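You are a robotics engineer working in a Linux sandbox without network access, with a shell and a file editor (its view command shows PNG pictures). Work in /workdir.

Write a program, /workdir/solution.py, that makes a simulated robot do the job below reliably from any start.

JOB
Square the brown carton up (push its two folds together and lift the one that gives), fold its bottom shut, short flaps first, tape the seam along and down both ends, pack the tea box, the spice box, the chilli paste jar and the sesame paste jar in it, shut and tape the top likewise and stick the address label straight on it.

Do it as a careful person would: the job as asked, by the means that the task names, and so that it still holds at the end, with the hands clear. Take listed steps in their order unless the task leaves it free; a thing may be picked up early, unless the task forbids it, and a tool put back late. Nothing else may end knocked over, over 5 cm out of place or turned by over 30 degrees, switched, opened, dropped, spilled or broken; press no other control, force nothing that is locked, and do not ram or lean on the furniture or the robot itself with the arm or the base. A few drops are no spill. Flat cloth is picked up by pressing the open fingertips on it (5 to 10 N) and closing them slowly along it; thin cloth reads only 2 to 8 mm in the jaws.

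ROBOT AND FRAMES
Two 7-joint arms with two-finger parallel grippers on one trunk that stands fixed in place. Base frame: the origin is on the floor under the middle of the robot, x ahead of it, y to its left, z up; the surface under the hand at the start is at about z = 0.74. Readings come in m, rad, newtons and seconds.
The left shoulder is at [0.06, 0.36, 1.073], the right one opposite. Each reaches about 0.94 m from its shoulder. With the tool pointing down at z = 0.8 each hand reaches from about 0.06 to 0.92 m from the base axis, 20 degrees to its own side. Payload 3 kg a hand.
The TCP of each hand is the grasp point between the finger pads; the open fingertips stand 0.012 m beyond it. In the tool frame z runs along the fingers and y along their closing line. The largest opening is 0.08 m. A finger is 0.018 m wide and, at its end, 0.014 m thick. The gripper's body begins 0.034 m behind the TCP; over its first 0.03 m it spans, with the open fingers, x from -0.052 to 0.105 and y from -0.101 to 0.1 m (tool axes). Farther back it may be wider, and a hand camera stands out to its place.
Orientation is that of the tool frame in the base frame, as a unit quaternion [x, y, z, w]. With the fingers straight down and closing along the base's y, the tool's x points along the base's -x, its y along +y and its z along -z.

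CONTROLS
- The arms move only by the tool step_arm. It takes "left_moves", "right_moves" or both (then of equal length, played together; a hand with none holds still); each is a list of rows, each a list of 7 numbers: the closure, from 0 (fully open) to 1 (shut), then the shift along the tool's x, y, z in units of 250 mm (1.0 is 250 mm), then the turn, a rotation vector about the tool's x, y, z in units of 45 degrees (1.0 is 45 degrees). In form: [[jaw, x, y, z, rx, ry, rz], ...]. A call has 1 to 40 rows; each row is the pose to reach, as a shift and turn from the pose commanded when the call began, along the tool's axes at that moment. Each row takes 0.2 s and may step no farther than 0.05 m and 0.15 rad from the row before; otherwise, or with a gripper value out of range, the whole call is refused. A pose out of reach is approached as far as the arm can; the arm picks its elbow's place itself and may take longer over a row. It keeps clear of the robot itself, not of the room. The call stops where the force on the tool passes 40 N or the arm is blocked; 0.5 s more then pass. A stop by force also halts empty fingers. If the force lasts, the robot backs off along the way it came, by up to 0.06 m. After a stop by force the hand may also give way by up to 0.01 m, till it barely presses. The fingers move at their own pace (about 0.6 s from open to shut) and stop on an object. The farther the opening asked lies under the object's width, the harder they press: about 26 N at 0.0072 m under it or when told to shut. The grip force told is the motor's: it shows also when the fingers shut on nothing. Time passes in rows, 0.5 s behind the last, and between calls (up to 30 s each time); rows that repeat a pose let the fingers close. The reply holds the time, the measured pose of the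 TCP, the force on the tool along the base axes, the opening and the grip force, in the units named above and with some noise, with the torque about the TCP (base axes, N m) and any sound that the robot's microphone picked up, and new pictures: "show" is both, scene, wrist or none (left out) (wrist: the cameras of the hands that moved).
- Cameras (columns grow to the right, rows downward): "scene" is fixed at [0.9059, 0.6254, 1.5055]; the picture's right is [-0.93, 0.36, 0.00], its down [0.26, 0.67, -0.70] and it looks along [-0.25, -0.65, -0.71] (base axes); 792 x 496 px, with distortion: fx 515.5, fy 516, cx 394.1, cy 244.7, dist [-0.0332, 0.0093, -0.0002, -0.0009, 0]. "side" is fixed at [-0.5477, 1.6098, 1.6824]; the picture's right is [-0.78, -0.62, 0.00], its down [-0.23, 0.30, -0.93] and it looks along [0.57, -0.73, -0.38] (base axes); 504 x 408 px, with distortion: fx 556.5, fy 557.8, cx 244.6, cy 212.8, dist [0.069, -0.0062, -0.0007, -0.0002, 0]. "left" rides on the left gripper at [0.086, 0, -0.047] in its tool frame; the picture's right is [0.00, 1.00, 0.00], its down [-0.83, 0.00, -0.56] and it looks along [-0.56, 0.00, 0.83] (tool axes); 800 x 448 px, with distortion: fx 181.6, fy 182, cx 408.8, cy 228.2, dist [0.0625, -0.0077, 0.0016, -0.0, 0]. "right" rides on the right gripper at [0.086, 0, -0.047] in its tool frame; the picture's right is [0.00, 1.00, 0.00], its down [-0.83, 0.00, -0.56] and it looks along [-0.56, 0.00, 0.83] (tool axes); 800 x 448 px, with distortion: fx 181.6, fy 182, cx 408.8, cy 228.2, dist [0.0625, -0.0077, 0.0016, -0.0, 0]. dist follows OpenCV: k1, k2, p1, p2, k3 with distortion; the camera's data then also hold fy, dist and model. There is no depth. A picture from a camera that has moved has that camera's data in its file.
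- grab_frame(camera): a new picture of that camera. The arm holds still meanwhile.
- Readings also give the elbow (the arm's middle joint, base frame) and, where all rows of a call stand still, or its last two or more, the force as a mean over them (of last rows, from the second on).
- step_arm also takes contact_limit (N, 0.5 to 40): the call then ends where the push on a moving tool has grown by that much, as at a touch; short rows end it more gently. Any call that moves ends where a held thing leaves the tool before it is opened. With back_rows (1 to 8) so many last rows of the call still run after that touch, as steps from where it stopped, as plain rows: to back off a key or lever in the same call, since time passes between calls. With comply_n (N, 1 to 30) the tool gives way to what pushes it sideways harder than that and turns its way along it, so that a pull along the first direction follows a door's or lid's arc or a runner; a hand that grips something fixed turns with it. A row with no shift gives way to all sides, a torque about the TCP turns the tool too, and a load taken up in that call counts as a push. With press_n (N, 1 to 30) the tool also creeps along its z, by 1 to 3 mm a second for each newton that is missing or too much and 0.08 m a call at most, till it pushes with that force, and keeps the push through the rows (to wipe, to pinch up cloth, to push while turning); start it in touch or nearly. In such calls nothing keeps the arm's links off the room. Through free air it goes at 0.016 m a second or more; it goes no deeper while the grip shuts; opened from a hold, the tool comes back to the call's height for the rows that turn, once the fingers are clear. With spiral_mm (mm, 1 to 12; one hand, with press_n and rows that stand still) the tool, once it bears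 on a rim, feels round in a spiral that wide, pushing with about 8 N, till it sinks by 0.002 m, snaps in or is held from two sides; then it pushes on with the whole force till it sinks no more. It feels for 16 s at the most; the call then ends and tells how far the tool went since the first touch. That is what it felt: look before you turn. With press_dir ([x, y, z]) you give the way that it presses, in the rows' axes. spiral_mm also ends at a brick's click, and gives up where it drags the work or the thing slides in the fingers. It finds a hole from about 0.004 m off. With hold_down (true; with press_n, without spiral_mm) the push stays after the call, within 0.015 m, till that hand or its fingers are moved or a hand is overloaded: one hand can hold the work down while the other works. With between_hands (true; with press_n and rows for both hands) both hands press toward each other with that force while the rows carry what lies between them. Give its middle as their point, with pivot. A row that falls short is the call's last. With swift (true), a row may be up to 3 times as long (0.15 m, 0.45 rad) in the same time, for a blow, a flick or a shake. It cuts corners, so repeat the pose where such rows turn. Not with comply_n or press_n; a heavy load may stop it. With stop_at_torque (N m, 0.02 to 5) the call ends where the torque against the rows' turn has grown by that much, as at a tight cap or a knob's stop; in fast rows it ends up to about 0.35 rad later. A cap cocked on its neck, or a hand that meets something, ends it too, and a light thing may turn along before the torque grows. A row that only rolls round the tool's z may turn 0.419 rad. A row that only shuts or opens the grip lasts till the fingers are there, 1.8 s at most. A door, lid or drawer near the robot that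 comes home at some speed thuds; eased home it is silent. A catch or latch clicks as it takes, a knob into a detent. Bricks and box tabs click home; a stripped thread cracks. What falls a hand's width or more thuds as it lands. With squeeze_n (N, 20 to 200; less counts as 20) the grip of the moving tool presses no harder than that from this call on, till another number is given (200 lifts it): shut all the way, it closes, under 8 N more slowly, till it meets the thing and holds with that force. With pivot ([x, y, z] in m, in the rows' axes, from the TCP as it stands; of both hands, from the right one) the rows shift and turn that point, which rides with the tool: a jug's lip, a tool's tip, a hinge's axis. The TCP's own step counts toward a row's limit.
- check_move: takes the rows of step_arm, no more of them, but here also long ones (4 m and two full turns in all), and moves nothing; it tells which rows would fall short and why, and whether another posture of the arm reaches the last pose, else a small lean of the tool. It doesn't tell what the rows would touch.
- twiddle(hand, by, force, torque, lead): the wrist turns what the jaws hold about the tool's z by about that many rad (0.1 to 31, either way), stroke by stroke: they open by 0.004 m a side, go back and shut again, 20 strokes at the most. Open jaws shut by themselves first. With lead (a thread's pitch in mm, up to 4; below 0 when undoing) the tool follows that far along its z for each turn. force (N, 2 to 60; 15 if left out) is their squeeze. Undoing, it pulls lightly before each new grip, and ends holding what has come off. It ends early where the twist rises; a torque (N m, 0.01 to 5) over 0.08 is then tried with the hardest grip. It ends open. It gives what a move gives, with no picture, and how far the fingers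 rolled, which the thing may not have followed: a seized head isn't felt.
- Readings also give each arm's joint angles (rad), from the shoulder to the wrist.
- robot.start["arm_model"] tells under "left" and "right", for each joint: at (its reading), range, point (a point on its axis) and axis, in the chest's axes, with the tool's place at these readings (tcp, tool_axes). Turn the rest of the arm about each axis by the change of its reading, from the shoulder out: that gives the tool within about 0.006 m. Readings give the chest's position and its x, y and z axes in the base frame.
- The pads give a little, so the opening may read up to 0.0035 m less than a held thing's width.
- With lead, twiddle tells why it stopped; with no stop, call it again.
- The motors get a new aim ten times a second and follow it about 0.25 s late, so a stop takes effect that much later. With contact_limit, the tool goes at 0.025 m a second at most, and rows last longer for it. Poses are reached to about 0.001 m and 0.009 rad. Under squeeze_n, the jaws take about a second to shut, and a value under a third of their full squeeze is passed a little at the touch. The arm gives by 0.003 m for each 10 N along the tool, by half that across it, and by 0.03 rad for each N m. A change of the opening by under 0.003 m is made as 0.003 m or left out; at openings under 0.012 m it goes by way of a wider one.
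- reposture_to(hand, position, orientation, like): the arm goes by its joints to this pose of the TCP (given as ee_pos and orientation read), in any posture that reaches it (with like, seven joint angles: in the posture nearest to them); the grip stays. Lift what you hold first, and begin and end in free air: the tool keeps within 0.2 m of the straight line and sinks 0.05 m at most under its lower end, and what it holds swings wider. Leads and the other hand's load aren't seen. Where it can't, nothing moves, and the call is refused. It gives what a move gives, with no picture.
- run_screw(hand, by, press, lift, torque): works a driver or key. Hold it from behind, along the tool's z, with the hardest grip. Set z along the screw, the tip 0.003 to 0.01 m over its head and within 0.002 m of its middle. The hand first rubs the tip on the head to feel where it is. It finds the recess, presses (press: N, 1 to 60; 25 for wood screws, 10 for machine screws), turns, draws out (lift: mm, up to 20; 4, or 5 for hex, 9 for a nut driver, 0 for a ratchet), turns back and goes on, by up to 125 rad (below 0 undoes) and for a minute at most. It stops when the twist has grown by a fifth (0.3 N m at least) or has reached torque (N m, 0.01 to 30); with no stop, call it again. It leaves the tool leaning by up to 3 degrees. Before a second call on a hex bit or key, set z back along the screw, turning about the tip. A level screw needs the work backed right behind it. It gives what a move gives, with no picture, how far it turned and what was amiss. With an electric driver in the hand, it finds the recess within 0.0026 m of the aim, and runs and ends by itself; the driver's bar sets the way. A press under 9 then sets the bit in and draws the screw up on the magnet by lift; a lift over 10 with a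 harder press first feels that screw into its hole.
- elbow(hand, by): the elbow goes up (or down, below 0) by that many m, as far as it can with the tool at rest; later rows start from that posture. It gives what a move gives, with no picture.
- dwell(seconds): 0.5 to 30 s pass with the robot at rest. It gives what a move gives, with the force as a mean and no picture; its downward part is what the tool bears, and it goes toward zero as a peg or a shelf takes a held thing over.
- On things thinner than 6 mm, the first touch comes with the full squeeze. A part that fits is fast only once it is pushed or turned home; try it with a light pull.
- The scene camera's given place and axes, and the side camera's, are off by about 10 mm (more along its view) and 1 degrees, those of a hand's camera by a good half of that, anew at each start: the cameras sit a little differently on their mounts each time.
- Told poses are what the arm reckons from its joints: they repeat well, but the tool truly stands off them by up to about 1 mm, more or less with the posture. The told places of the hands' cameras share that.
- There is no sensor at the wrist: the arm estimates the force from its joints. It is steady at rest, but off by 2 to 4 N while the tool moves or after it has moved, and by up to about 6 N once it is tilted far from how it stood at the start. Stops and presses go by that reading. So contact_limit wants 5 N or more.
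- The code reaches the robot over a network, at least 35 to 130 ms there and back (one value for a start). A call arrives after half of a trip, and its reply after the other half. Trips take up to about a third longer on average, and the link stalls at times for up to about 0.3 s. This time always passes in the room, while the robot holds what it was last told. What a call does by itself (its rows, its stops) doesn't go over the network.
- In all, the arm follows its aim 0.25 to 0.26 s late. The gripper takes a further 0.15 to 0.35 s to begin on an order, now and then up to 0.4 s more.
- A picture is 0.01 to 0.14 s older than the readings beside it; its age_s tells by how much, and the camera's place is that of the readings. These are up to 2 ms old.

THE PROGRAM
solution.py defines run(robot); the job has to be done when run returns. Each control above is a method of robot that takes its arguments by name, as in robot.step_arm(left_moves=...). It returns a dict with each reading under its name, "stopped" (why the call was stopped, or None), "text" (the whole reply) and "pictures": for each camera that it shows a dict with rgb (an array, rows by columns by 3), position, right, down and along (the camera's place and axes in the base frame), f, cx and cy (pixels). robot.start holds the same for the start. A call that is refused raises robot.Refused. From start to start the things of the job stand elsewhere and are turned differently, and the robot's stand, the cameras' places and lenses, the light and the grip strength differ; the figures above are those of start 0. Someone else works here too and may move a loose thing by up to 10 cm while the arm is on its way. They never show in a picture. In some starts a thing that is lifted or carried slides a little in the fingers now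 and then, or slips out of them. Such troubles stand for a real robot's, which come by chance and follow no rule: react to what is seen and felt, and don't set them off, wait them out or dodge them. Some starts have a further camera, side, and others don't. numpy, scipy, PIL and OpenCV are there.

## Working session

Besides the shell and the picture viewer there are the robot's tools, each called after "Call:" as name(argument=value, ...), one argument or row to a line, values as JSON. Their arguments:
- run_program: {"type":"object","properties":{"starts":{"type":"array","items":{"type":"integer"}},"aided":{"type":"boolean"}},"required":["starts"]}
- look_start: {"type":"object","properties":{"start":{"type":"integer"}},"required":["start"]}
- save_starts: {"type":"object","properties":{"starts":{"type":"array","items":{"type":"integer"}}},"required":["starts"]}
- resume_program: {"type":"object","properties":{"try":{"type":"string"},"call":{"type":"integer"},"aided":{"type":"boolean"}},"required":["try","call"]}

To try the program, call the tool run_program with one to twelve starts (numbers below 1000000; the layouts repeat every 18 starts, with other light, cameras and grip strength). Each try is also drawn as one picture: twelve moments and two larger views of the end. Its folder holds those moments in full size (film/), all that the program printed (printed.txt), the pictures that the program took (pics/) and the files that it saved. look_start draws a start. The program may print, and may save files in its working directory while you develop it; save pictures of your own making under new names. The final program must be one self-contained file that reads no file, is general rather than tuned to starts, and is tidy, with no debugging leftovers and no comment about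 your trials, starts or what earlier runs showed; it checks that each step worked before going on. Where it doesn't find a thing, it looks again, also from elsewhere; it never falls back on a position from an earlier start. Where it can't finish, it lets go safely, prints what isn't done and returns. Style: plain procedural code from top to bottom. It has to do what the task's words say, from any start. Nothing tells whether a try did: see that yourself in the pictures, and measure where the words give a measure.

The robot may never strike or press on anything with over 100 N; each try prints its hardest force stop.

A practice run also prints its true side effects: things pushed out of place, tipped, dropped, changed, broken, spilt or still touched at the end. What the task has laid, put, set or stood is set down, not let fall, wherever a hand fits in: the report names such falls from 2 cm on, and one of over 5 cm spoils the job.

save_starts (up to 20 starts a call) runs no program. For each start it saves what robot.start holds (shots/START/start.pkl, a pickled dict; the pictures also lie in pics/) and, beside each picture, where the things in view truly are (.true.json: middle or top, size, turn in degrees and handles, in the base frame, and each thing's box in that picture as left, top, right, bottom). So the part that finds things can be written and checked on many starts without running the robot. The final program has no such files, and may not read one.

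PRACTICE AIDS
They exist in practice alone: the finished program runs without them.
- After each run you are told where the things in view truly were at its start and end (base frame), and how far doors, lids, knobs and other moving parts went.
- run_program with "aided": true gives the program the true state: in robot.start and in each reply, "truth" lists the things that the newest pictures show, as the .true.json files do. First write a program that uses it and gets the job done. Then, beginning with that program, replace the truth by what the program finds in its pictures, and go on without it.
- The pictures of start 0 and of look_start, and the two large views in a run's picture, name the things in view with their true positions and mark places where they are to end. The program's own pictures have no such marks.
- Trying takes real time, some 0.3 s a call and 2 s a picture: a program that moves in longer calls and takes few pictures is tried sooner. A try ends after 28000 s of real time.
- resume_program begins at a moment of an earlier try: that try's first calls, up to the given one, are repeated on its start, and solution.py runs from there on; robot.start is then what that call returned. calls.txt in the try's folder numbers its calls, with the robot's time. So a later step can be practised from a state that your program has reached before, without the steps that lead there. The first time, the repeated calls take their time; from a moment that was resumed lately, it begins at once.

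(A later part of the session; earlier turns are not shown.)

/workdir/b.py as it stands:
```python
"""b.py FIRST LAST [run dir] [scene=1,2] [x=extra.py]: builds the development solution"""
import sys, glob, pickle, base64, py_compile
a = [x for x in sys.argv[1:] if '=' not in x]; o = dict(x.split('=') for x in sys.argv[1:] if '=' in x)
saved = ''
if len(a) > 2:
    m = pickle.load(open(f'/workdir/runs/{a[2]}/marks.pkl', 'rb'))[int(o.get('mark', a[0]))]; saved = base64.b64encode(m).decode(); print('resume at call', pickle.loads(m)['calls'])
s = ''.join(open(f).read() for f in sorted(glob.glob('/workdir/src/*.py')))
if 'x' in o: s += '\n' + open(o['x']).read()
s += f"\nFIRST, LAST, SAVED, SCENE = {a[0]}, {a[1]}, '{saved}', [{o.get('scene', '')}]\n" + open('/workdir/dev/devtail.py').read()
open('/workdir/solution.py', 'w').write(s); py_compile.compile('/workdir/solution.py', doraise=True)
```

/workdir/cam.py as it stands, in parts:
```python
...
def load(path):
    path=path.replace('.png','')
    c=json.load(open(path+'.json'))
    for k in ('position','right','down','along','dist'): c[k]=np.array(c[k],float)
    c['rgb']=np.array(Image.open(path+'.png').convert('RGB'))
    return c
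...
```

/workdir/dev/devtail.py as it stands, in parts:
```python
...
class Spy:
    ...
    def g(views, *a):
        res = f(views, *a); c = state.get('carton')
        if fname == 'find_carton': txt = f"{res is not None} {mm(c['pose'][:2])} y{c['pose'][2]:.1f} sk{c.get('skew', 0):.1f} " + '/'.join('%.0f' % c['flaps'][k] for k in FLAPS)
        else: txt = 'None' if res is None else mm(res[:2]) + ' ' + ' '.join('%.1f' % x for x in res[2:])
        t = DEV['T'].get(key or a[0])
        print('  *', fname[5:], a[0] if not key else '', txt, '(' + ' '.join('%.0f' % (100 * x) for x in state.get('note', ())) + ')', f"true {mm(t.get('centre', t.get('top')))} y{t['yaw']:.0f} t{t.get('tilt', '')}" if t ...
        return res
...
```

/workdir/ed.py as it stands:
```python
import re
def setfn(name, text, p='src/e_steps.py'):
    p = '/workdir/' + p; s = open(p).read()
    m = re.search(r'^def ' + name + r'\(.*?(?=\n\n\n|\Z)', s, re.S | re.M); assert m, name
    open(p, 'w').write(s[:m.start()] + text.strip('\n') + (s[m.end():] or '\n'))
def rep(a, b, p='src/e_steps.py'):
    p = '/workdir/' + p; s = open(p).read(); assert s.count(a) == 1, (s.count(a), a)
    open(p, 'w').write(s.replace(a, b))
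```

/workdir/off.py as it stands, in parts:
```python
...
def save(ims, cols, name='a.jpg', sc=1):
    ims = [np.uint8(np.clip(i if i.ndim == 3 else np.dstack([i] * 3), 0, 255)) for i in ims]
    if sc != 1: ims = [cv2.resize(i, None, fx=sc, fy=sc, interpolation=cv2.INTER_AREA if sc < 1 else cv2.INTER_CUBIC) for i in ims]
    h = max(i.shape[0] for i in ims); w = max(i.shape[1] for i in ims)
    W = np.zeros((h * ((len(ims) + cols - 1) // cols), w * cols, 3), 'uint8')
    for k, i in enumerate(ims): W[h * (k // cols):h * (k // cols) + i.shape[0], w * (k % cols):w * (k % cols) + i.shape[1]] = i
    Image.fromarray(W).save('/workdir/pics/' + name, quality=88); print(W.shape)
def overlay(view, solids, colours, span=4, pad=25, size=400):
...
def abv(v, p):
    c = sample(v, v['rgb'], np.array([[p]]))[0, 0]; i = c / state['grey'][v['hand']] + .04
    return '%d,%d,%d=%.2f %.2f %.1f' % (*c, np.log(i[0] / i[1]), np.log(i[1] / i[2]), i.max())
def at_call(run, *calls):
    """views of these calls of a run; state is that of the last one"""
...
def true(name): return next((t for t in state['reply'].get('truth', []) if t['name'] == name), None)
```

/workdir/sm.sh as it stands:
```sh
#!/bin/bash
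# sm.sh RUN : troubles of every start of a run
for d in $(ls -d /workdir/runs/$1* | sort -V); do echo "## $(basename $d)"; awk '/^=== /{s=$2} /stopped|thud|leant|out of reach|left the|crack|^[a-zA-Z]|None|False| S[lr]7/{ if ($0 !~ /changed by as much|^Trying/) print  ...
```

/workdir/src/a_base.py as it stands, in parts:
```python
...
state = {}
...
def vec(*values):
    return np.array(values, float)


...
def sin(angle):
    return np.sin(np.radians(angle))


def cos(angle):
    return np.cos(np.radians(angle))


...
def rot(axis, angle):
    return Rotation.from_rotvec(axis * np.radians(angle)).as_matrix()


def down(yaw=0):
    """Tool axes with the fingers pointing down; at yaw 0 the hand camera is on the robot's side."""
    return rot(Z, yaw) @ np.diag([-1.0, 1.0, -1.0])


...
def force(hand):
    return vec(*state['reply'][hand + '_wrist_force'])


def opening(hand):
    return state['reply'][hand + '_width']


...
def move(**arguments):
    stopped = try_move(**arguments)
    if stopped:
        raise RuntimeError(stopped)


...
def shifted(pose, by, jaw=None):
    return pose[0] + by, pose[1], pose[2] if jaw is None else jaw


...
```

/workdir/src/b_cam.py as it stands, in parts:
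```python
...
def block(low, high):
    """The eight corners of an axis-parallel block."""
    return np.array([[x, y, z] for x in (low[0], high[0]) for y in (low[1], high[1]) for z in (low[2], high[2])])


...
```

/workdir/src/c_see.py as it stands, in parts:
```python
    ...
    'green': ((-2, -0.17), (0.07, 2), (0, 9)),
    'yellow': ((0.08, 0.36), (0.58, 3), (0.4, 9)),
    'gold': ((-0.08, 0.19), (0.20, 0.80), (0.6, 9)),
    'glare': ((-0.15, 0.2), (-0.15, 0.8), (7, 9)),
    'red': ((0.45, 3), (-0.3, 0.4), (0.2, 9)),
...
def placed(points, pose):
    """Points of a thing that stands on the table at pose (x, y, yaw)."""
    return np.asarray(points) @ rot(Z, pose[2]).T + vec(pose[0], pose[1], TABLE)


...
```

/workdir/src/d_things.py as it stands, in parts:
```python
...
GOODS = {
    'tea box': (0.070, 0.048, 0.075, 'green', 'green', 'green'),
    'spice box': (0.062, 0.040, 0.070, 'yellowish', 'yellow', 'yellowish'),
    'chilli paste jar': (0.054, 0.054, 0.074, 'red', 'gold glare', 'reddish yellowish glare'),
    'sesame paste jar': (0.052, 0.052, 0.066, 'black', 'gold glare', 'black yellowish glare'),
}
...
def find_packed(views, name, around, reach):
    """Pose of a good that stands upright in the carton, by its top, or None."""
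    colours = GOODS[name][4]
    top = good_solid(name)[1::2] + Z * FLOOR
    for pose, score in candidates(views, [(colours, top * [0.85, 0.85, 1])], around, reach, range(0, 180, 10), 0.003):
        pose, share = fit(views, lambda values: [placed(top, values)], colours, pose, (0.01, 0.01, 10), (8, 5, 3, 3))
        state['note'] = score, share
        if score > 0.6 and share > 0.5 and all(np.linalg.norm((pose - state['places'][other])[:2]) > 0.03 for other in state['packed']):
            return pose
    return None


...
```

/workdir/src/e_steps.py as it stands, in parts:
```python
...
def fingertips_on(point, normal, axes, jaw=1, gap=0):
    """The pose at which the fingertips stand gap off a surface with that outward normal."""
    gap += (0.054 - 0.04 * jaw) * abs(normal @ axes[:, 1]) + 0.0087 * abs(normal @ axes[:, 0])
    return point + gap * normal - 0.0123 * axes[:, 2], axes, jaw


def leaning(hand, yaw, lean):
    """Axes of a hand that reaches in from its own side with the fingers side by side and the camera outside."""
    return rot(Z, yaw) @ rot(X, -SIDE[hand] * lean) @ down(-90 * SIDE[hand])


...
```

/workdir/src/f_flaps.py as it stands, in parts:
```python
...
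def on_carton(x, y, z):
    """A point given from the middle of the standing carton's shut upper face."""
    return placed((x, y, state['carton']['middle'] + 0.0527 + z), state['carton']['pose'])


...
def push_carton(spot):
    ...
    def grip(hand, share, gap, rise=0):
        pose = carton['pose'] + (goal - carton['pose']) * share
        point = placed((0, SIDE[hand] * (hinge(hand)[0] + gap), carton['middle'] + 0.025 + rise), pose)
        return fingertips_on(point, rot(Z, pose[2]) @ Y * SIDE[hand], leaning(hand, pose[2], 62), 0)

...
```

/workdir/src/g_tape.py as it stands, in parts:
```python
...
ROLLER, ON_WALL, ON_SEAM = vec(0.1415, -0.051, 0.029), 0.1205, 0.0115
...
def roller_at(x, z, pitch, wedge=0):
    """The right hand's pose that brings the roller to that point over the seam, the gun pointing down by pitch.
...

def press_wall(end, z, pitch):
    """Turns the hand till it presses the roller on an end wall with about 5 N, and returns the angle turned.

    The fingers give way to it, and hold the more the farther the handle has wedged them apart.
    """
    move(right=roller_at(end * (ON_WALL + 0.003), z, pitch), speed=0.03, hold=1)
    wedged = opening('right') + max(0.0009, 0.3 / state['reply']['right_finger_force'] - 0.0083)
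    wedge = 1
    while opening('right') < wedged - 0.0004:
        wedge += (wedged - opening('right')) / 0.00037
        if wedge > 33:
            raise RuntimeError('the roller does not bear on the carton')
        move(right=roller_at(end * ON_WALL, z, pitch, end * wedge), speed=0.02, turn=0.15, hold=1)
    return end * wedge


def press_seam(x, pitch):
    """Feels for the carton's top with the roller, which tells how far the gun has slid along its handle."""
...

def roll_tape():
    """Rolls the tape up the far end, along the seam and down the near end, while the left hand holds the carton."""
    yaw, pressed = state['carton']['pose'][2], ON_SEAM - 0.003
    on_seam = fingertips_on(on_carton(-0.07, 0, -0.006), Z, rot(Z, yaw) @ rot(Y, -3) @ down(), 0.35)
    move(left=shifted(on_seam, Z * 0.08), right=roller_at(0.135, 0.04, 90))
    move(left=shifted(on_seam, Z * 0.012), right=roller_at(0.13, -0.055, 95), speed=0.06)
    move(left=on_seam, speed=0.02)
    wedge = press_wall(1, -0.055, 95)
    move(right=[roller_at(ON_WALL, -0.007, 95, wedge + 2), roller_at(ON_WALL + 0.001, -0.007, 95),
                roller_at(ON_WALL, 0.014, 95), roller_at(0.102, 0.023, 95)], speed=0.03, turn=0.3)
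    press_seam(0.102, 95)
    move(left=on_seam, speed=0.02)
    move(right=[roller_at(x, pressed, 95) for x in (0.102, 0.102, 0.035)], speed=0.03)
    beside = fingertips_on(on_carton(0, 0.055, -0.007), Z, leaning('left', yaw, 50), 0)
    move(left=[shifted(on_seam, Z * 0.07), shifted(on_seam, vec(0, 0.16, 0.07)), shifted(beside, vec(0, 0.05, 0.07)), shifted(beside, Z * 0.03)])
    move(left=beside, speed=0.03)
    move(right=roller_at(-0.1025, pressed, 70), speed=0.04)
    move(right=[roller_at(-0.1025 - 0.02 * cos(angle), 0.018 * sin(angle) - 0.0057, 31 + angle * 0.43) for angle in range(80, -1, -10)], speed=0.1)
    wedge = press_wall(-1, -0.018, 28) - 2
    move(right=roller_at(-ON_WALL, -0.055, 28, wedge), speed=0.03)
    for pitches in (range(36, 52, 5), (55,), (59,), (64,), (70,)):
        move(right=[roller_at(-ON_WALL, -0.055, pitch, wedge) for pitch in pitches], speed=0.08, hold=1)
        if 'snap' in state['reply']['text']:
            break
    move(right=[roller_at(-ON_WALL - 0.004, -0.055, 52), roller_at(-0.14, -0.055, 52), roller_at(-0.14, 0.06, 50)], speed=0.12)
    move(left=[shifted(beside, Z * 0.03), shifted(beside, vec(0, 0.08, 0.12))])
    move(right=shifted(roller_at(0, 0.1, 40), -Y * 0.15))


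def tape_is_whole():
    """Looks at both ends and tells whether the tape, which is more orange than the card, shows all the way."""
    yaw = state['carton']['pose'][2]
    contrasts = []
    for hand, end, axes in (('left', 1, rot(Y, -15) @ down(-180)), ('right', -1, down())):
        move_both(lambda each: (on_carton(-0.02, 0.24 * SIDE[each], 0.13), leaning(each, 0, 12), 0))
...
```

```bash
cd /workdir && cat > t2.py <<'EOF'
from ed import *
rep("leaning(hand, pose[2], 62), 0)", "leaning(hand, pose[2], 78), 0)", 'src/f_flaps.py')
setfn('press_wall', '''def press_wall(end, z, pitch):
    """Presses the roller on an end wall with about 6 N, and returns the x and the wedge that keep it so.

    The fingers give way to it, and hold the more the farther the handle has wedged them apart.
    """
    move(right=roller_at(end * (ON_WALL + 0.003), z, pitch), speed=0.03, hold=1)
    give = max(0.0009, 0.3 / state['reply']['right_finger_force'] - 0.0083)
    wedged, wedge, free = opening('right') + give - 0.0004, 1 + give / 0.00037, force('right')[0]
    for x in end * np.arange(ON_WALL, ON_WALL - 0.022, -0.0035):
        move(right=roller_at(x, z, pitch, end * wedge), speed=0.02, turn=0.15, hold=1)
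        if opening('right') > wedged or end * (force('right')[0] - free) > 7:
            return x, end * (wedge + 2)
    raise RuntimeError('the roller does not bear on the carton')
''', 'src/g_tape.py')
setfn('roll_tape', '''def roll_tape():
    """Rolls the tape up the far end, along the seam and down the near end.

    The left hand holds the carton down meanwhile: first ahead of the gun, then beside it, then behind it.
    """
    yaw, pressed = state['carton']['pose'][2], ON_SEAM - 0.003
    ahead = fingertips_on(on_carton(-0.07, 0, -0.006), Z, rot(Z, yaw) @ rot(Y, -3) @ down(), 0.35)
    beside = fingertips_on(on_carton(0, 0.055, -0.007), Z, leaning('left', yaw, 50), 0)
    behind = fingertips_on(on_carton(0.07, 0, -0.006), Z, down(yaw - 180), 0)
    move(left=shifted(ahead, Z * 0.08), right=roller_at(0.135, 0.04, 90))
    move(left=shifted(ahead, Z * 0.012), right=roller_at(0.13, -0.055, 95), speed=0.06)
    move(left=ahead, speed=0.02)
    x, wedge = press_wall(1, -0.055, 95)
    move(right=[roller_at(x, -0.007, 95, wedge), roller_at(ON_WALL + 0.001, -0.007, 95),
                roller_at(ON_WALL, 0.014, 95), roller_at(0.102, 0.023, 95)], speed=0.03, turn=0.3)
    press_seam(0.102, 95)
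    move(left=ahead, speed=0.02)
    move(right=[roller_at(x, pressed, 95) for x in (0.102, 0.102, 0.035)], speed=0.03)
    move(left=[shifted(ahead, Z * 0.07), shifted(ahead, vec(0, 0.16, 0.07)), shifted(beside, vec(0, 0.05, 0.07)), shifted(beside, Z * 0.03)])
    move(left=beside, speed=0.03)
    move(right=roller_at(-0.095, pressed, 71), speed=0.04)
    move(left=[shifted(beside, Z * 0.03), shifted(beside, vec(0.04, 0.06, 0.06)), shifted(behind, vec(0.01, 0.1, 0.06)), shifted(behind, Z * 0.03)])
    move(left=behind, right=roller_at(-0.1025, pressed, 70), speed=0.03)
    move(right=[roller_at(-0.1025 - 0.02 * cos(angle), 0.018 * sin(angle) - 0.0057, 31 + angle * 0.43) for angle in range(80, -1, -10)], speed=0.1)
    x, wedge = press_wall(-1, -0.016, 28)
    move(right=roller_at(x, -0.053, 28, wedge), speed=0.03)
    for pitches in (range(36, 52, 5), (55,), (59,), (64,), (70,)):
        move(right=[roller_at(x, -0.053, pitch, wedge) for pitch in pitches], speed=0.08, hold=1)
        if 'snap' in state['reply']['text']:
            break
    move(right=[roller_at(-ON_WALL - 0.004, -0.055, 52), roller_at(-0.14, -0.055, 52), roller_at(-0.14, 0.06, 50)], speed=0.12)
    move(left=[shifted(behind, Z * 0.05), shifted(behind, vec(0, 0.2, 0.12)), (on_carton(0, 0.22, 0.13), leaning('left', 0, 12))])
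    move(right=shifted(roller_at(0, 0.1, 40), -Y * 0.15))
''', 'src/g_tape.py')
EOF
python3 t2.py; grep -n -B2 -m2 packed runs/055_start26/log.txt | cut -c1-100; cat > t1.py <<'EOF'
exec(open('off.py').read())
import re
L=open('runs/055_start26/log.txt').read().split('\n'); i=next(k for k,l in enumerate(L) if '* packed' in l); n=int(re.match(r'\[(\d+)',L[i-3])[1])
ims=[]
for v in at_call('055_start26', n-5)+at_call('055_start26', n):
    ims.append(overlay(v,[placed(block((-.1,-.07,0),(.1,.07,.1)),state['carton']['pose'])],'green',size=400,pad=15))
t=true('chilli paste jar'); print(n,[abv(v,vec(t['centre'][0]+dx,t['centre'][1]+dy,.822)) for dx,dy in ((0,0),(.015,0),(0,.015),(0,-.015),(0,-.04),(.04,0))])
save(ims,3)
EOF
python3 t1.py
```

```text
234-[184]  l:576,176,1043 F-1,-0,-1 w80 r:577,-125,1043 F-1,-0,-1 w80   |C597,-49,792 y178 t90 I599,
235-  * carton  True 595,28 y-1.3 sk-1.5 -53/-53/-51/-53 (92 -0) true 599,28,748 y178 t 87 b:90/90/.
236:  * packed chilli paste jar None (41 19) true 639,-11,784 y41 t0 
183 ['121,104,57=0.19 0.62 1.4', '107,94,50=0.17 0.65 1.3', '141,123,67=0.17 0.64 1.6', '100,87,48=0.17 0.63 1.2', '52,45,36=0.17 0.25 0.6', '27,21,16=0.27 0.26 0.4']
(295, 1200, 3)
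```

View /workdir/pics/a.jpg

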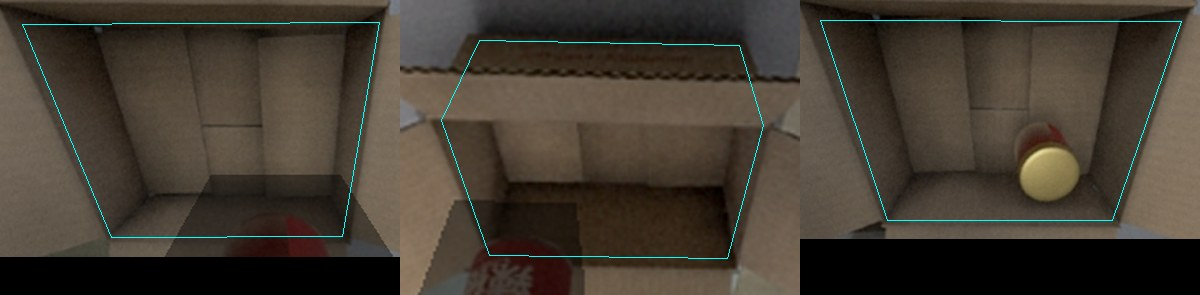

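```bash
cd /workdir && cat > t1.py <<'EOF'
exec(open('off.py').read())
for d in sorted(glob.glob('runs/*')):
    run=os.path.basename(d)
    if run<'034' or not os.path.exists(d+'/replies.pkl'): continue
    R=pickle.load(open(d+'/replies.pkl','rb')); done=0
    for n in sorted(R)[::-1]:
        T={t['name']:t for t in R[n][0].get('truth',[])}; st=pickle.loads(R[n][1])
        if 'left' not in R[n][0]['pictures'] or 'carton' not in st or max(st['carton']['flaps'].values())>-30: continue
        ins=[g for g in GOODS if g in T and T[g]['foot_top_z'][0]>.744 and T[g]['foot_top_z'][0]<.75]
        if not ins: continue
        v=at_call(run,n)[0]; print(run,n,[g[:3]+' '+abv(v,vec(*T[g]['centre'][:2],T[g]['foot_top_z'][1])+vec(0,-.01*('box' in g),0)).split('=')[1] for g in ins], [abv(v,on_carton(x,y,z)).split('=')[1] for x,y,z in ((0,-.075,-.01),(.105,0,-.03),(0,.02,-.1))]); break
EOF
python3 t1.py
```

```text
036_start19 193 ['tea -0.56 0.35 0.9', 'spi 0.31 1.20 1.6', 'chi 0.17 0.60 1.2', 'ses 0.17 0.62 1.2'] ['0.18 0.27 0.8', '0.25 0.39 0.5', '0.18 0.29 1.3']
038_start27 191 ['tea -0.52 0.35 1.1', 'spi 0.27 1.13 2.2', 'chi 0.20 0.67 1.2', 'ses 0.18 0.64 1.2'] ['0.20 0.24 0.9', '0.32 0.40 0.6', '0.19 0.32 1.4']
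048_start19 196 ['tea -0.41 0.29 0.7', 'chi 0.19 0.65 0.9', 'ses 0.19 0.64 0.6'] ['0.18 0.24 0.7', '0.33 0.44 0.4', '0.21 0.32 0.9']
048_start22 197 ['tea -0.41 0.33 0.8', 'chi 0.19 0.71 1.0', 'ses 0.18 0.65 0.8'] ['0.18 0.24 0.8', '0.27 0.45 0.5', '0.23 0.42 0.9']
048_start23 199 ['tea -0.46 0.30 0.7', 'chi 0.18 0.63 1.0', 'ses 0.19 0.64 0.8'] ['0.19 0.28 0.8', '0.23 0.33 0.6', '0.21 0.32 0.8']
049_start29 242 ['tea -0.52 0.36 0.8', 'spi 0.32 1.36 1.3', 'chi 0.20 0.63 1.0', 'ses 0.19 0.65 0.9'] ['0.19 0.27 1.2', '0.34 0.47 0.3', '0.21 0.34 0.9']
055_start26 207 ['chi 0.18 0.62 1.5'] ['0.19 0.21 0.8', '0.25 0.32 0.6', '0.23 0.33 1.1']
```

```bash
cd /workdir && cat > t2.py <<'EOF'
from ed import *
rep("""    'glare':""", """    'brass': ((0.05, 0.27), (0.50, 0.95), (0.4, 9)),
    'glare':""", 'src/c_see.py')
rep("'yellow': ((0.08, 0.36)", "'yellow': ((0.08, 0.39)", 'src/c_see.py')
rep("colours = GOODS[name][4]", "colours = GOODS[name][4].replace('gold', 'brass')", 'src/d_things.py')
EOF
python3 t2.py; cat > t1.py <<'EOF'
exec(open('off.py').read())
v=at_call('055_start26', 183); t0=time.time(); print(find_packed(v,'chilli paste jar',state['carton']['pose'],.085), state['note'], time.time()-t0)
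v=at_call('036_start19', 193)[:1]; state['packed']=set()
for g in GOODS: print(find_packed(v,g,state['carton']['pose'],.085), state['note'], true(g)['centre'])
EOF
python3 t1.py; python3 b.py 0 19
```

```text
[ 0.6381 -0.011  -0.569 ] (np.float32(0.8006583), np.float64(1.0)) 0.10021233558654785
[ 0.5983 -0.0036 81.3377] (np.float32(0.8550581), np.float64(0.7777777777777778)) [0.599, -0.007, 0.785]
[ 0.5059  0.0069 81.4635] (np.float32(0.8751081), np.float64(0.9130434782608695)) [0.506, 0.005, 0.782]
[0.5169 0.0749 1.8587] (np.float32(0.6489605), np.float64(1.0)) [0.516, 0.074, 0.784]
[ 0.5157  0.0688 -3.5013] (np.float32(0.80948997), np.float64(1.0)) [0.607, 0.062, 0.78]
```

Call:
run_program(
  starts=[19,26,29],
  aided=true,
)

```text
start 19: the program ran to its end; ended at 550 s after 220 calls; force stops 0; side effects: none; picture: runs/057_start19/film.png
truly, at the start (base frame, m): brown carton middle [0.618, -0.026, 0.742], turned -105.0 degrees; tea box middle [0.678, 0.196, 0.777], turned -18.0 degrees; brown carton inside top [0.575, -0.015, 0.818], turned -105.0 degrees; spice box middle [0.817, 0.13, 0.775], turned -100.0 degrees; chilli paste jar middle [0.463, 0.158, 0.777], turned 2.0 degrees; sesame paste jar middle [0.793, -0.057, 0.773], turned -4.0 degrees; address label middle [0.855, -0.383, 0.815], turned -80.0 degrees; brown carton back top flap middle [0.666, -0.193, 0.751], turned to 0.0 degrees (shut 90.0, open 0.0); red tape gun middle [0.59, -0.48, 0.769], turned 15.0 degrees; brown carton back wall middle [0.58, -0.171, 0.751], turned to 178.0 degrees (shut 90.0, open 0.0); brown carton left bottom flap middle [0.544, 0.025, 0.748], turned to 0.0 degrees (shut 90.0, open 0.0); brown carton right bottom flap middle [0.49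, -0.179, 0.744], turned to -0.0 degrees (shut 90.0, open 0.0); brown carton back bottom flap middle [0.494, -0.148, 0.751], turned to 0.0 degrees (shut 90.0, open 0.0); brown carton front bottom flap middle [0.532, -0.003, 0.742], turned to 0.0 degrees (shut 90.0, open 0.0); brown carton left wall middle [0.626, 0.003, 0.748], turned to 2.0 degrees (shut 90.0, open 0.0); label feeder middle [0.88, -0.379, 0.777], turned -80.0 degrees
truly, at the end (base frame, m): brown carton middle [0.581, -0.048, 0.866], turned -1.0 degrees; tea box middle [0.481, 0.675, 0.777], turned -90.0 degrees; brown carton inside top [0.581, 0.029, 0.911], turned -1.0 degrees; spice box middle [0.58, 0.571, 0.775], turned -90.0 degrees; chilli paste jar middle [0.581, 0.673, 0.777], turned -89.0 degrees; sesame paste jar middle [0.48, 0.567, 0.773], turned -44.0 degrees; address label middle [0.855, -0.383, 0.815], turned -80.0 degrees; brown carton back bottom flap middle [0.588, 0.067, 0.917], turned to 90.3 degrees (shut 90.0, open 0.0); brown carton back wall middle [0.589, 0.106, 0.866], turned to 92.6 degrees (shut 90.0, open 0.0); red tape gun middle [0.59, -0.477, 0.769], turned 16.0 degrees; brown carton left bottom flap middle [0.516, 0.028, 0.913], turned to 90.0 degrees (shut 90.0, open 0.0); brown carton right bottom flap middle [0.653, 0.03, 0.913], turned to 90.0 degrees (shut 90.0, open 0.0); brown carton front bottom flap middle [0.581, -0.01, 0.917], turned to 90.3 degrees (shut 90.0, open 0.0); brown carton left wall middle [0.478, 0.03, 0.866], turned to 87.4 degrees (shut 90.0, open 0.0); brown carton back top flap middle [0.589, 0.106, 0.778], turned to -0.3 degrees (shut 90.0, open 0.0); brown carton right wall middle [0.691, 0.028, 0.866], turned to 87.4 degrees (shut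 90.0, open 0.0)
truly, parts that move: brown carton back top flap turns from 90 (shut) to 0 (open) degrees: 0 at the start, -0.7 to 0.7 on the way, -0.3 at the end; brown carton back wall turns from 90 (shut) to 0 (open) degrees: 178 at the start, 45 to 178 on the way, 92.6 at the end; brown carton left bottom flap turns from 90 (shut) to 0 (open) degrees: 0 at the start, 0 to 111.1 on the way, 90 at the end; brown carton right bottom flap turns from 90 (shut) to 0 (open) degrees: -0 at the start, -0 to 110.9 on the way, 90 at the end; brown carton back bottom flap turns from 90 (shut) to 0 (open) degrees: 0 at the start, 0 to 90.4 on the way, 90.3 at the end; brown carton front bottom flap turns from 90 (shut) to 0 (open) degrees: 0 at the start, 0 to 90.3 on the way, 90.3 at the end; brown carton left wall turns from 90 (shut) to 0 (open) degrees: 2 at the start, 2 to 135 on the way, 87.4 at the end; brown carton front top flap turns from 90 (shut) to 0 (open) degrees: 0 at the start, 0 to 2.3 on the way, 1.4 at the end

start 26: the program ran to its end; ended at 544 s after 222 calls; force stops 0; side effects: none; picture: runs/057_start26/film.png
truly, at the start (base frame, m): brown carton middle [0.624, -0.103, 0.742], turned -83.0 degrees; tea box middle [0.631, 0.087, 0.777], turned 116.0 degrees; brown carton inside top [0.579, -0.108, 0.818], turned -83.0 degrees; spice box middle [0.519, 0.193, 0.775], turned 60.0 degrees; chilli paste jar middle [0.805, 0.118, 0.777], turned 128.0 degrees; sesame paste jar middle [0.616, 0.181, 0.773], turned 35.0 degrees; address label middle [0.891, -0.436, 0.815], turned -74.0 degrees; brown carton back bottom flap middle [0.553, -0.262, 0.751], turned to 0.0 degrees (shut 90.0, open 0.0); brown carton right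 bottom flap middle [0.56, -0.292, 0.744], turned to -0.0 degrees (shut 90.0, open 0.0); brown carton back wall middle [0.641, -0.252, 0.751], turned to 178.0 degrees (shut 90.0, open 0.0); brown carton front bottom flap middle [0.535, -0.113, 0.742], turned to 0.0 degrees (shut 90.0, open 0.0); brown carton left bottom flap middle [0.536, -0.083, 0.748], turned to 0.0 degrees (shut 90.0, open 0.0); brown carton left wall middle [0.62, -0.073, 0.748], turned to 2.0 degrees (shut 90.0, open 0.0); brown carton back top flap middle [0.729, -0.242, 0.751], turned to 0.0 degrees (shut 90.0, open 0.0); brown carton front top flap middle [0.712, -0.093, 0.742], turned to 0.0 degrees (shut 90.0, open 0.0); brown carton left top flap middle [0.705, -0.063, 0.748], turned to 0.0 degrees (shut 90.0, open 0.0)
truly, at the end (base frame, m): brown carton middle [0.605, -0.05, 0.866], turned -2.0 degrees; tea box middle [0.52, 0.675, 0.777], turned 90.0 degrees; brown carton inside top [0.608, 0.027, 0.911], turned -2.0 degrees; spice box middle [0.618, 0.57, 0.775], turned 90.0 degrees; chilli paste jar middle [0.619, 0.675, 0.777], turned 36.0 degrees; sesame paste jar middle [0.518, 0.569, 0.773], turned 34.0 degrees; address label middle [0.891, -0.436, 0.815], turned -74.0 degrees; brown carton back bottom flap middle [0.616, 0.065, 0.917], turned to 90.4 degrees (shut 90.0, open 0.0); brown carton back wall middle [0.618, 0.103, 0.866], turned to 92.6 degrees (shut 90.0, open 0.0); brown carton left bottom flap middle [0.543, 0.028, 0.913], turned to 90.1 degrees (shut 90.0, open 0.0); brown carton front bottom flap middle [0.607, -0.012, 0.917], turned to 90.3 degrees (shut 90.0, open 0.0); red tape gun middle [0.679, -0.53, 0.769], turned -4.0 degrees; brown carton right bottom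 flap middle [0.68, 0.026, 0.913], turned to 90.1 degrees (shut 90.0, open 0.0); brown carton left wall middle [0.505, 0.031, 0.866], turned to 87.4 degrees (shut 90.0, open 0.0); brown carton back top flap middle [0.618, 0.104, 0.778], turned to -0.6 degrees (shut 90.0, open 0.0); brown carton right wall middle [0.718, 0.023, 0.866], turned to 87.4 degrees (shut 90.0, open 0.0)
truly, parts that move: brown carton back bottom flap turns from 90 (shut) to 0 (open) degrees: 0 at the start, -0.2 to 90.4 on the way, 90.4 at the end; brown carton right bottom flap turns from 90 (shut) to 0 (open) degrees: -0 at the start, -0 to 107.4 on the way, 90.1 at the end; brown carton back wall turns from 90 (shut) to 0 (open) degrees: 178 at the start, 45 to 178 on the way, 92.6 at the end; brown carton front bottom flap turns from 90 (shut) to 0 (open) degrees: 0 at the start, 0 to 90.3 on the way, 90.3 at the end; brown carton left bottom flap turns from 90 (shut) to 0 (open) degrees: 0 at the start, 0 to 111.2 on the way, 90.1 at the end; brown carton left wall turns from 90 (shut) to 0 (open) degrees: 2 at the start, 2 to 135 on the way, 87.4 at the end; brown carton back top flap turns from 90 (shut) to 0 (open) degrees: 0 at the start, -0.6 to 1.3 on the way, -0.6 at the end; brown carton front top flap turns from 90 (shut) to 0 (open) degrees: 0 at the start, 0 to 3 on the way, 2.3 at the end

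start 29: the program ran to its end; ended at 518 s after 206 calls; force stops 1, the hardest at 48 N; side effects: none; picture: runs/057_start29/film.png
truly, at the start (base frame, m): brown carton middle [0.666, -0.014, 0.742], turned -87.0 degrees; tea box middle [0.789, 0.19, 0.777], turned 177.0 degrees; brown carton inside top [0.621, -0.016, 0.818], turned -87.0 degrees; spice box middle [0.596, 0.204, 0.775], turned 147.0 degrees; chilli paste jar middle [0.699, 0.211, 0.777], turned 19.0 degrees; sesame paste jar middle [0.877, 0.136, 0.773], turned 173.0 degrees; address label middle [0.923, -0.302, 0.815], turned -88.0 degrees; brown carton back bottom flap middle [0.584, -0.168, 0.751], turned to 0.0 degrees (shut 90.0, open 0.0); brown carton back wall middle [0.673, -0.164, 0.751], turned to 178.0 degrees (shut 90.0, open 0.0); brown carton back top flap middle [0.762, -0.159, 0.751], turned to 0.0 degrees (shut 90.0, open 0.0); brown carton front bottom flap middle [0.577, -0.018, 0.742], turned to 0.0 degrees (shut 90.0, open 0.0); brown carton left bottom flap middle [0.58, 0.012, 0.748], turned to 0.0 degrees (shut 90.0, open 0.0); brown carton left wall middle [0.664, 0.016, 0.748], turned to 2.0 degrees (shut 90.0, open 0.0); brown carton front top flap middle [0.755, -0.01, 0.742], turned to 0.0 degrees (shut 90.0, open 0.0); brown carton left top flap middle [0.749, 0.02, 0.748], turned to 0.0 degrees (shut 90.0, open 0.0); label feeder middle [0.949, -0.301, 0.777], turned -88.0 degrees
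truly, at the end (base frame, m): brown carton middle [0.636, -0.05, 0.866], turned -5.0 degrees; tea box middle [0.715, 0.744, 0.777], turned 90.0 degrees; brown carton inside top [0.642, 0.027, 0.911], turned -5.0 degrees; spice box middle [0.716, 0.638, 0.775], turned 90.0 degrees; chilli paste jar middle [0.615, 0.638, 0.777], turned 12.0 degrees; sesame paste jar middle [0.616, 0.742, 0.773], turned 114.0 degrees; address label middle [0.923, -0.302, 0.815], turned -88.0 degrees; brown carton back bottom flap middle [0.652, 0.065, 0.917], turned to 90.3 degrees (shut 90.0, open 0.0); brown carton back wall middle [0.655, 0.103, 0.866], turned to 92.6 degrees (shut 90.0, open 0.0); brown carton left bottom flap middle [0.577, 0.031, 0.913], turned to 90.0 degrees (shut 90.0, open 0.0); brown carton left wall middle [0.539, 0.036, 0.866], turned to 87.4 degrees (shut 90.0, open 0.0); brown carton front bottom flap middle [0.639, -0.012, 0.917], turned to 90.3 degrees (shut 90.0, open 0.0); brown carton right bottom flap middle [0.714, 0.022, 0.913], turned to 90.0 degrees (shut 90.0, open 0.0); brown carton back top flap middle [0.655, 0.103, 0.778], turned to -0.1 degrees (shut 90.0, open 0.0)
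truly, parts that move: brown carton back bottom flap turns from 90 (shut) to 0 (open) degrees: 0 at the start, 0 to 90.3 on the way, 90.3 at the end; brown carton back wall turns from 90 (shut) to 0 (open) degrees: 178 at the start, 45 to 178 on the way, 92.6 at the end; brown carton back top flap turns from 90 (shut) to 0 (open) degrees: 0 at the start, -2.8 to 1.1 on the way, -0.1 at the end; brown carton front bottom flap turns from 90 (shut) to 0 (open) degrees: 0 at the start, 0 to 90.3 on the way, 90.3 at the end; brown carton left bottom flap turns from 90 (shut) to 0 (open) degrees: 0 at the start, 0 to 113.5 on the way, 90 at the end; brown carton left wall turns from 90 (shut) to 0 (open) degrees: 2 at the start, 2 to 135 on the way, 87.4 at the end; brown carton front top flap turns from 90 (shut) to 0 (open) degrees: 0 at the start, 0 to 4.5 on the way, 1.6 at the end; brown carton left top flap turns from 90 (shut) to 0 (open) degrees: 0 at the start, 0 to 0 on the way, 0 at the end
```

```bash
cd /workdir && sed -i 's/| S\[lr\]7\//| S[lr]7[1-9]\//' sm.sh && ./sm.sh 057 150 14
```

```text
## 057_start19
8: gun in hand [-0.4 -0.3 -0.2] 0.67
8: slid 1.5
8: [123] l:654,26,954 F1,5,-2 w80 r:460,27,1115 e-0,-1,2 F-6,-4,5 w22 !!the left forearm leant on something, up to 5 N; rol-92,-1,11 T-0.21 a-0.9 
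8: [124] l:656,23,944 e2,-3,19 F-0,3,0 w80 r:453,27,1116 e4,-1,3 F-3,-2,-5 w22 !!the left forearm leant on something, up to 44 N; hardest press of bas
8: failed move:130 < roll_tape:1346 < tape_seam:1379 < go:1615 RuntimeError: stopped in row 5 (left hand): the arm was blocked; the commanded pose is 
8: [126] r:454,27,1190 e1,0,-25 F-2,-2,-6 w22 !!right hand out of reach, approached as far as the arm can: row 6 (row 6: the arm would meet the other 
8: gun in hand [ 0. 0.3 -0.2] 0.69
8: slid 1.3
8: [164] l:654,30,956 e0,2,1 F-1,2,1 w80 r:462,30,1115 e1,-1,2 F-3,-3,-6 w22 !!the left forearm leant on something, up to 17 N; hardest press of base,
8: failed move:130 < roll_tape:1345 < tape_seam:1379 < go:1615 RuntimeError: stopped in row 19 (left hand): the arm was blocked; the commanded pose is
8: [165] l:654,31,1060 F1,5,-1 w80 !!the left forearm leant on something, up to 5 N; hardest press of base, trunk or arm so far: 42 N 
8: [166] r:462,31,1194 e0,1,-21 F-1,-2,-7 w22 !!right hand out of reach, approached as far as the arm can: row 6 (row 6: the arm would meet the other 
8: gun in hand [-0.3 0.5 -0.3] 0.68
8: slid 1.5
## 057_start26
1: [36] l:520,194,867 e1,1,-27 F1,0,-0 w0 !!stopped in row 4 (left hand): the held thing left the tool; the commanded pose is now the measured one 
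8: gun in hand [0.1 0.1 3.1] 0.65
8: slid 6.7
8: [125] l:682,23,955 F-1,1,0 w80 !!the left forearm leant on something, up to 4 N 
8: [126] l:682,20,946 e1,-2,21 F0,1,1 w80 r:480,32,1118 e5,-1,1 F-3,-1,2 w22 !!the left forearm leant on something, up to 45 N; heard: rip; hardest pr
8: failed move:130 < roll_tape:1346 < tape_seam:1379 < go:1615 RuntimeError: stopped in row 5 (left hand): the arm was blocked; the commanded pose is 
8: [127] l:682,21,1060 F0,0,0 w80 !!the left forearm leant on something, up to 8 N; hardest press of base, trunk or arm so far: 44 N 
8: [128] r:482,32,1187 e1,-0,-31 F-1,-1,-5 w22 !!right hand out of reach, approached as far as the arm can: row 6 (row 6: the arm would meet the other
8: gun in hand [ 0.3 -0.9 2.9] 0.66
8: slid 7.2
8: [166] l:682,25,955 F-0,0,0 w80 !!the left forearm leant on something, up to 4 N; hardest press of base, trunk or arm so far: 44 N 
8: [167] l:683,23,945 e2,-2,20 F-0,-1,0 w80 r:478,34,1120 e2,-0,3 F-1,-1,-1 w22 !!the left forearm leant on something, up to 44 N; heard: rip; hardest
8: failed move:130 < roll_tape:1346 < tape_seam:1379 < go:1615 RuntimeError: stopped in row 5 (left hand): the arm was blocked; the commanded pose is 
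8: [168] l:682,23,1060 F-1,0,-1 w80 !!the left forearm leant on something, up to 6 N; hardest press of base, trunk or arm so far: 44 N 
## 057_start29
1: [20] l:876,136,790 F-1,-1,-2 w70 Sl710 
1: [21] l:876,136,790 F-1,-1,-2 w51 Sl710 
8: gun in hand [ 0.3 -0.8 -0.2] 0.69
8: slid 0.5
8: [111] l:726,114,987 e11,96,32 F-3,1,0 w80 r:522,32,1108 e-1,-4,-4 F-5,-7,-4 w24 !!left hand out of reach, approached as far as the arm can: row 17 
8: failed move:130 < roll_tape:1345 < tape_seam:1379 < go:1615 RuntimeError: a pose was out of reach
8: [112] l:724,112,1056 e-2,-3,-4 F-2,-0,-1 w80 !!the left forearm leant on something, up to 20 N 
8: [113] r:526,38,1155 e4,5,-53 F1,4,-5 w22 !!right hand out of reach, approached as far as the arm can: row 6 (row 6: the arm would meet the other ar
8: [114] l:725,211,1064 F1,-0,0 w80 r:583,-121,1232 e-0,-1,-3 F0,3,-5 w22 !!the left forearm leant on something, up to 6 N; heard: snap; hardest press
8: gun in hand [ 1. 0.4 -0.2] 0.69
8: slid 1.5
8: [151] l:717,34,961 e2,12,6 F0,-0,-1 w80 r:522,36,1114 e-0,-3,2 F-7,-6,5 w22 !!left hand out of reach, approached as far as the arm can: row 19 (row
8: failed move:130 < roll_tape:1345 < tape_seam:1379 < go:1615 RuntimeError: a pose was out of reach
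8: [152] l:715,33,1058 e-2,-1,-2 F-1,2,-2 w80 r:523,39,1114 e1,4,0 F0,4,8 w22 !!the left forearm leant on something, up to 20 N; hardest press of base
```

```bash
cd /workdir && cat > t2.py <<'EOF'
from ed import *
p='src/g_tape.py'
rep("""    The left hand holds the carton down meanwhile: first ahead of the gun, then beside it, then behind it.
""", """    The left hand holds the carton down meanwhile, first ahead of the gun and then beside it.
""", p)
rep("""    beside = fingertips_on(on_carton(0, 0.055, -0.007), Z, leaning('left', yaw, 50), 0)
    behind = fingertips_on(on_carton(0.07, 0, -0.006), Z, down(yaw - 180), 0)
""", """
    def beside(x, lean, rise=0):
        return fingertips_on(on_carton(x, 0.055, rise - 0.007), Z, leaning('left', yaw, lean), 0)

""", p)
rep("""shifted(beside, vec(0, 0.05, 0.07)), shifted(beside, Z * 0.03)])
    move(left=beside, speed=0.03)
    move(right=roller_at(-0.095, pressed, 71), speed=0.04)
    move(left=[shifted(beside, Z * 0.03), shifted(beside, vec(0.04, 0.06, 0.06)), shifted(behind, vec(0.01, 0.1, 0.06)), shifted(behind, Z * 0.03)])
    move(left=behind, right=roller_at(-0.1025, pressed, 70), speed=0.03)
    move(right=[roller_at(-0.1025 - 0.02 * cos(angle), 0.018 * sin(angle) - 0.0057, 31 + angle * 0.43) for angle in range(80, -1, -10)], speed=0.1)
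""", """shifted(beside(0, 50, 0.07), Y * 0.05), beside(0, 50, 0.03)])
    move(left=beside(0, 50), speed=0.03)
    move(right=roller_at(-0.1025, pressed, 70), speed=0.04)
    move(left=beside(0.04, 50), speed=0.05)
    move(right=[roller_at(-0.1025 - 0.02 * cos(angle), 0.018 * sin(angle) - 0.0057, 31 + angle * 0.43) for angle in range(80, -1, -10)], speed=0.1)
    move(left=[beside(0.04, lean) for lean in (42, 34, 26, 18, 10)])
""", p)
rep("""    move(left=[shifted(behind, Z * 0.05), shifted(behind, vec(0, 0.2, 0.12)), (on_carton(0, 0.22, 0.13), leaning('left', 0, 12))])
""", """    move(left=[beside(0.04, 10, 0.03), shifted(beside(0, 12, 0.12), Y * 0.16)])
""", p)
EOF
python3 t2.py; python3 b.py 0 19
```

```text
(no output)
```

Call:
run_program(
  starts=[19,26],
  aided=true,
)

```text
start 19: the program ran to its end; ended at 689 s after 281 calls; force stops 1, the hardest at 42 N; side effects: none; picture: runs/058_start19/film.png
truly, at the start (base frame, m): brown carton middle [0.618, -0.026, 0.742], turned -105.0 degrees; tea box middle [0.678, 0.196, 0.777], turned -18.0 degrees; brown carton inside top [0.575, -0.015, 0.818], turned -105.0 degrees; spice box middle [0.817, 0.13, 0.775], turned -100.0 degrees; chilli paste jar middle [0.463, 0.158, 0.777], turned 2.0 degrees; sesame paste jar middle [0.793, -0.057, 0.773], turned -4.0 degrees; address label middle [0.855, -0.383, 0.815], turned -80.0 degrees; brown carton back top flap middle [0.666, -0.193, 0.751], turned to 0.0 degrees (shut 90.0, open 0.0); red tape gun middle [0.59, -0.48, 0.769], turned 15.0 degrees; brown carton back wall middle [0.58, -0.171, 0.751], turned to 178.0 degrees (shut 90.0, open 0.0); brown carton left bottom flap middle [0.544, 0.025, 0.748], turned to 0.0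 degrees (shut 90.0, open 0.0); brown carton right bottom flap middle [0.49, -0.179, 0.744], turned to -0.0 degrees (shut 90.0, open 0.0); brown carton back bottom flap middle [0.494, -0.148, 0.751], turned to 0.0 degrees (shut 90.0, open 0.0); brown carton front bottom flap middle [0.532, -0.003, 0.742], turned to 0.0 degrees (shut 90.0, open 0.0); brown carton left wall middle [0.626, 0.003, 0.748], turned to 2.0 degrees (shut 90.0, open 0.0); label feeder middle [0.88, -0.379, 0.777], turned -80.0 degrees
truly, at the end (base frame, m): brown carton middle [0.58, -0.047, 0.792], turned -179.0 degrees; tea box middle [0.534, 0.062, 0.785], turned -89.0 degrees; brown carton inside top [0.579, 0.03, 0.748], turned -179.0 degrees; spice box middle [0.619, 0.063, 0.782], turned -89.0 degrees; chilli paste jar middle [0.622, -0.006, 0.784], turned -87.0 degrees; sesame paste jar middle [0.534, -0.008, 0.78], turned -41.0 degrees; address label middle [0.855, -0.383, 0.815], turned -80.0 degrees; brown carton back top flap middle [0.573, 0.137, 0.866], turned to -52.9 degrees (shut 90.0, open 0.0); red tape gun middle [0.593, -0.479, 0.769], turned 15.0 degrees; brown carton front top flap middle [0.58, -0.077, 0.866], turned to -53.0 degrees (shut 90.0, open 0.0); brown carton back wall middle [0.573, 0.107, 0.792], turned to 92.0 degrees (shut 90.0, open 0.0); brown carton right top flap middle [0.439, 0.028, 0.862], turned to -53.8 degrees (shut 90.0, open 0.0); brown carton left top flap middle [0.714, 0.033, 0.862], turned to -54.0 degrees (shut 90.0, open 0.0)
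truly, parts that move: brown carton back top flap turns from 90 (shut) to 0 (open) degrees: 0 at the start, -100.3 to 2.4 on the way, -52.9 at the end; brown carton back wall turns from 90 (shut) to 0 (open) degrees: 178 at the start, 45 to 178 on the way, 92 at the end; brown carton left bottom flap turns from 90 (shut) to 0 (open) degrees: 0 at the start, -1.2 to 109.3 on the way, 89.8 at the end; brown carton right bottom flap turns from 90 (shut) to 0 (open) degrees: -0 at the start, -0 to 111.3 on the way, 89.8 at the end; brown carton back bottom flap turns from 90 (shut) to 0 (open) degrees: 0 at the start, 0 to 90.3 on the way, 90.1 at the end; brown carton front bottom flap turns from 90 (shut) to 0 (open) degrees: 0 at the start, 0 to 90.3 on the way, 90.1 at the end; brown carton left wall turns from 90 (shut) to 0 (open) degrees: 2 at the start, 2 to 135 on the way, 88 at the end; brown carton front top flap turns from 90 (shut) to 0 (open) degrees: 0 at the start, -100.5 to 2 on the way, -53 at the end

start 26: the program ran to its end; ended at 779 s after 324 calls; force stops 3, the hardest at 71 N; side effects: none; picture: runs/058_start26/film.png
truly, at the start (base frame, m): brown carton middle [0.624, -0.103, 0.742], turned -83.0 degrees; tea box middle [0.631, 0.087, 0.777], turned 116.0 degrees; brown carton inside top [0.579, -0.108, 0.818], turned -83.0 degrees; spice box middle [0.519, 0.193, 0.775], turned 60.0 degrees; chilli paste jar middle [0.805, 0.118, 0.777], turned 128.0 degrees; sesame paste jar middle [0.616, 0.181, 0.773], turned 35.0 degrees; address label middle [0.891, -0.436, 0.815], turned -74.0 degrees; brown carton back bottom flap middle [0.553, -0.262, 0.751], turned to 0.0 degrees (shut 90.0, open 0.0); brown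 carton right bottom flap middle [0.56, -0.292, 0.744], turned to -0.0 degrees (shut 90.0, open 0.0); brown carton back wall middle [0.641, -0.252, 0.751], turned to 178.0 degrees (shut 90.0, open 0.0); brown carton front bottom flap middle [0.535, -0.113, 0.742], turned to 0.0 degrees (shut 90.0, open 0.0); brown carton left bottom flap middle [0.536, -0.083, 0.748], turned to 0.0 degrees (shut 90.0, open 0.0); brown carton left wall middle [0.62, -0.073, 0.748], turned to 2.0 degrees (shut 90.0, open 0.0); brown carton back top flap middle [0.729, -0.242, 0.751], turned to 0.0 degrees (shut 90.0, open 0.0); brown carton front top flap middle [0.712, -0.093, 0.742], turned to 0.0 degrees (shut 90.0, open 0.0); brown carton left top flap middle [0.705, -0.063, 0.748], turned to 0.0 degrees (shut 90.0, open 0.0)
truly, at the end (base frame, m): brown carton middle [0.575, -0.048, 0.792], turned 179.0 degrees; tea box middle [0.531, 0.063, 0.785], turned 90.0 degrees; brown carton inside top [0.576, 0.029, 0.748], turned 179.0 degrees; spice box middle [0.615, 0.061, 0.782], turned 90.0 degrees; chilli paste jar middle [0.617, -0.01, 0.784], turned 43.0 degrees; sesame paste jar middle [0.529, -0.009, 0.78], turned 36.0 degrees; address label middle [0.891, -0.436, 0.815], turned -74.0 degrees; brown carton back top flap middle [0.57, 0.079, 0.871], turned to 43.9 degrees (shut 90.0, open 0.0); brown carton back wall middle [0.571, 0.106, 0.792], turned to 92.5 degrees (shut 90.0, open 0.0); red tape gun middle [0.695, -0.527, 0.769], turned -4.0 degrees; brown carton front top flap middle [0.575, -0.019, 0.869], turned to 48.1 degrees (shut 90.0, open 0.0); brown carton right top flap middle [0.504, 0.032, 0.84], turned to 88.5 degrees (shut 90.0, open 0.0); brown carton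 left top flap middle [0.641, 0.026, 0.84], turned to 88.6 degrees (shut 90.0, open 0.0)
truly, parts that move: brown carton back bottom flap turns from 90 (shut) to 0 (open) degrees: 0 at the start, -0.1 to 90.3 on the way, 90 at the end; brown carton right bottom flap turns from 90 (shut) to 0 (open) degrees: -0 at the start, -0 to 109 on the way, 89.7 at the end; brown carton back wall turns from 90 (shut) to 0 (open) degrees: 178 at the start, 45 to 178 on the way, 92.5 at the end; brown carton front bottom flap turns from 90 (shut) to 0 (open) degrees: 0 at the start, -0.1 to 90.3 on the way, 90 at the end; brown carton left bottom flap turns from 90 (shut) to 0 (open) degrees: 0 at the start, 0 to 110.6 on the way, 89.7 at the end; brown carton left wall turns from 90 (shut) to 0 (open) degrees: 2 at the start, 2 to 135 on the way, 87.5 at the end; brown carton back top flap turns from 90 (shut) to 0 (open) degrees: 0 at the start, -100.2 to 90.3 on the way, 43.9 at the end; brown carton front top flap turns from 90 (shut) to 0 (open) degrees: 0 at the start, -101.5 to 90.3 on the way, 48.1 at the end
```

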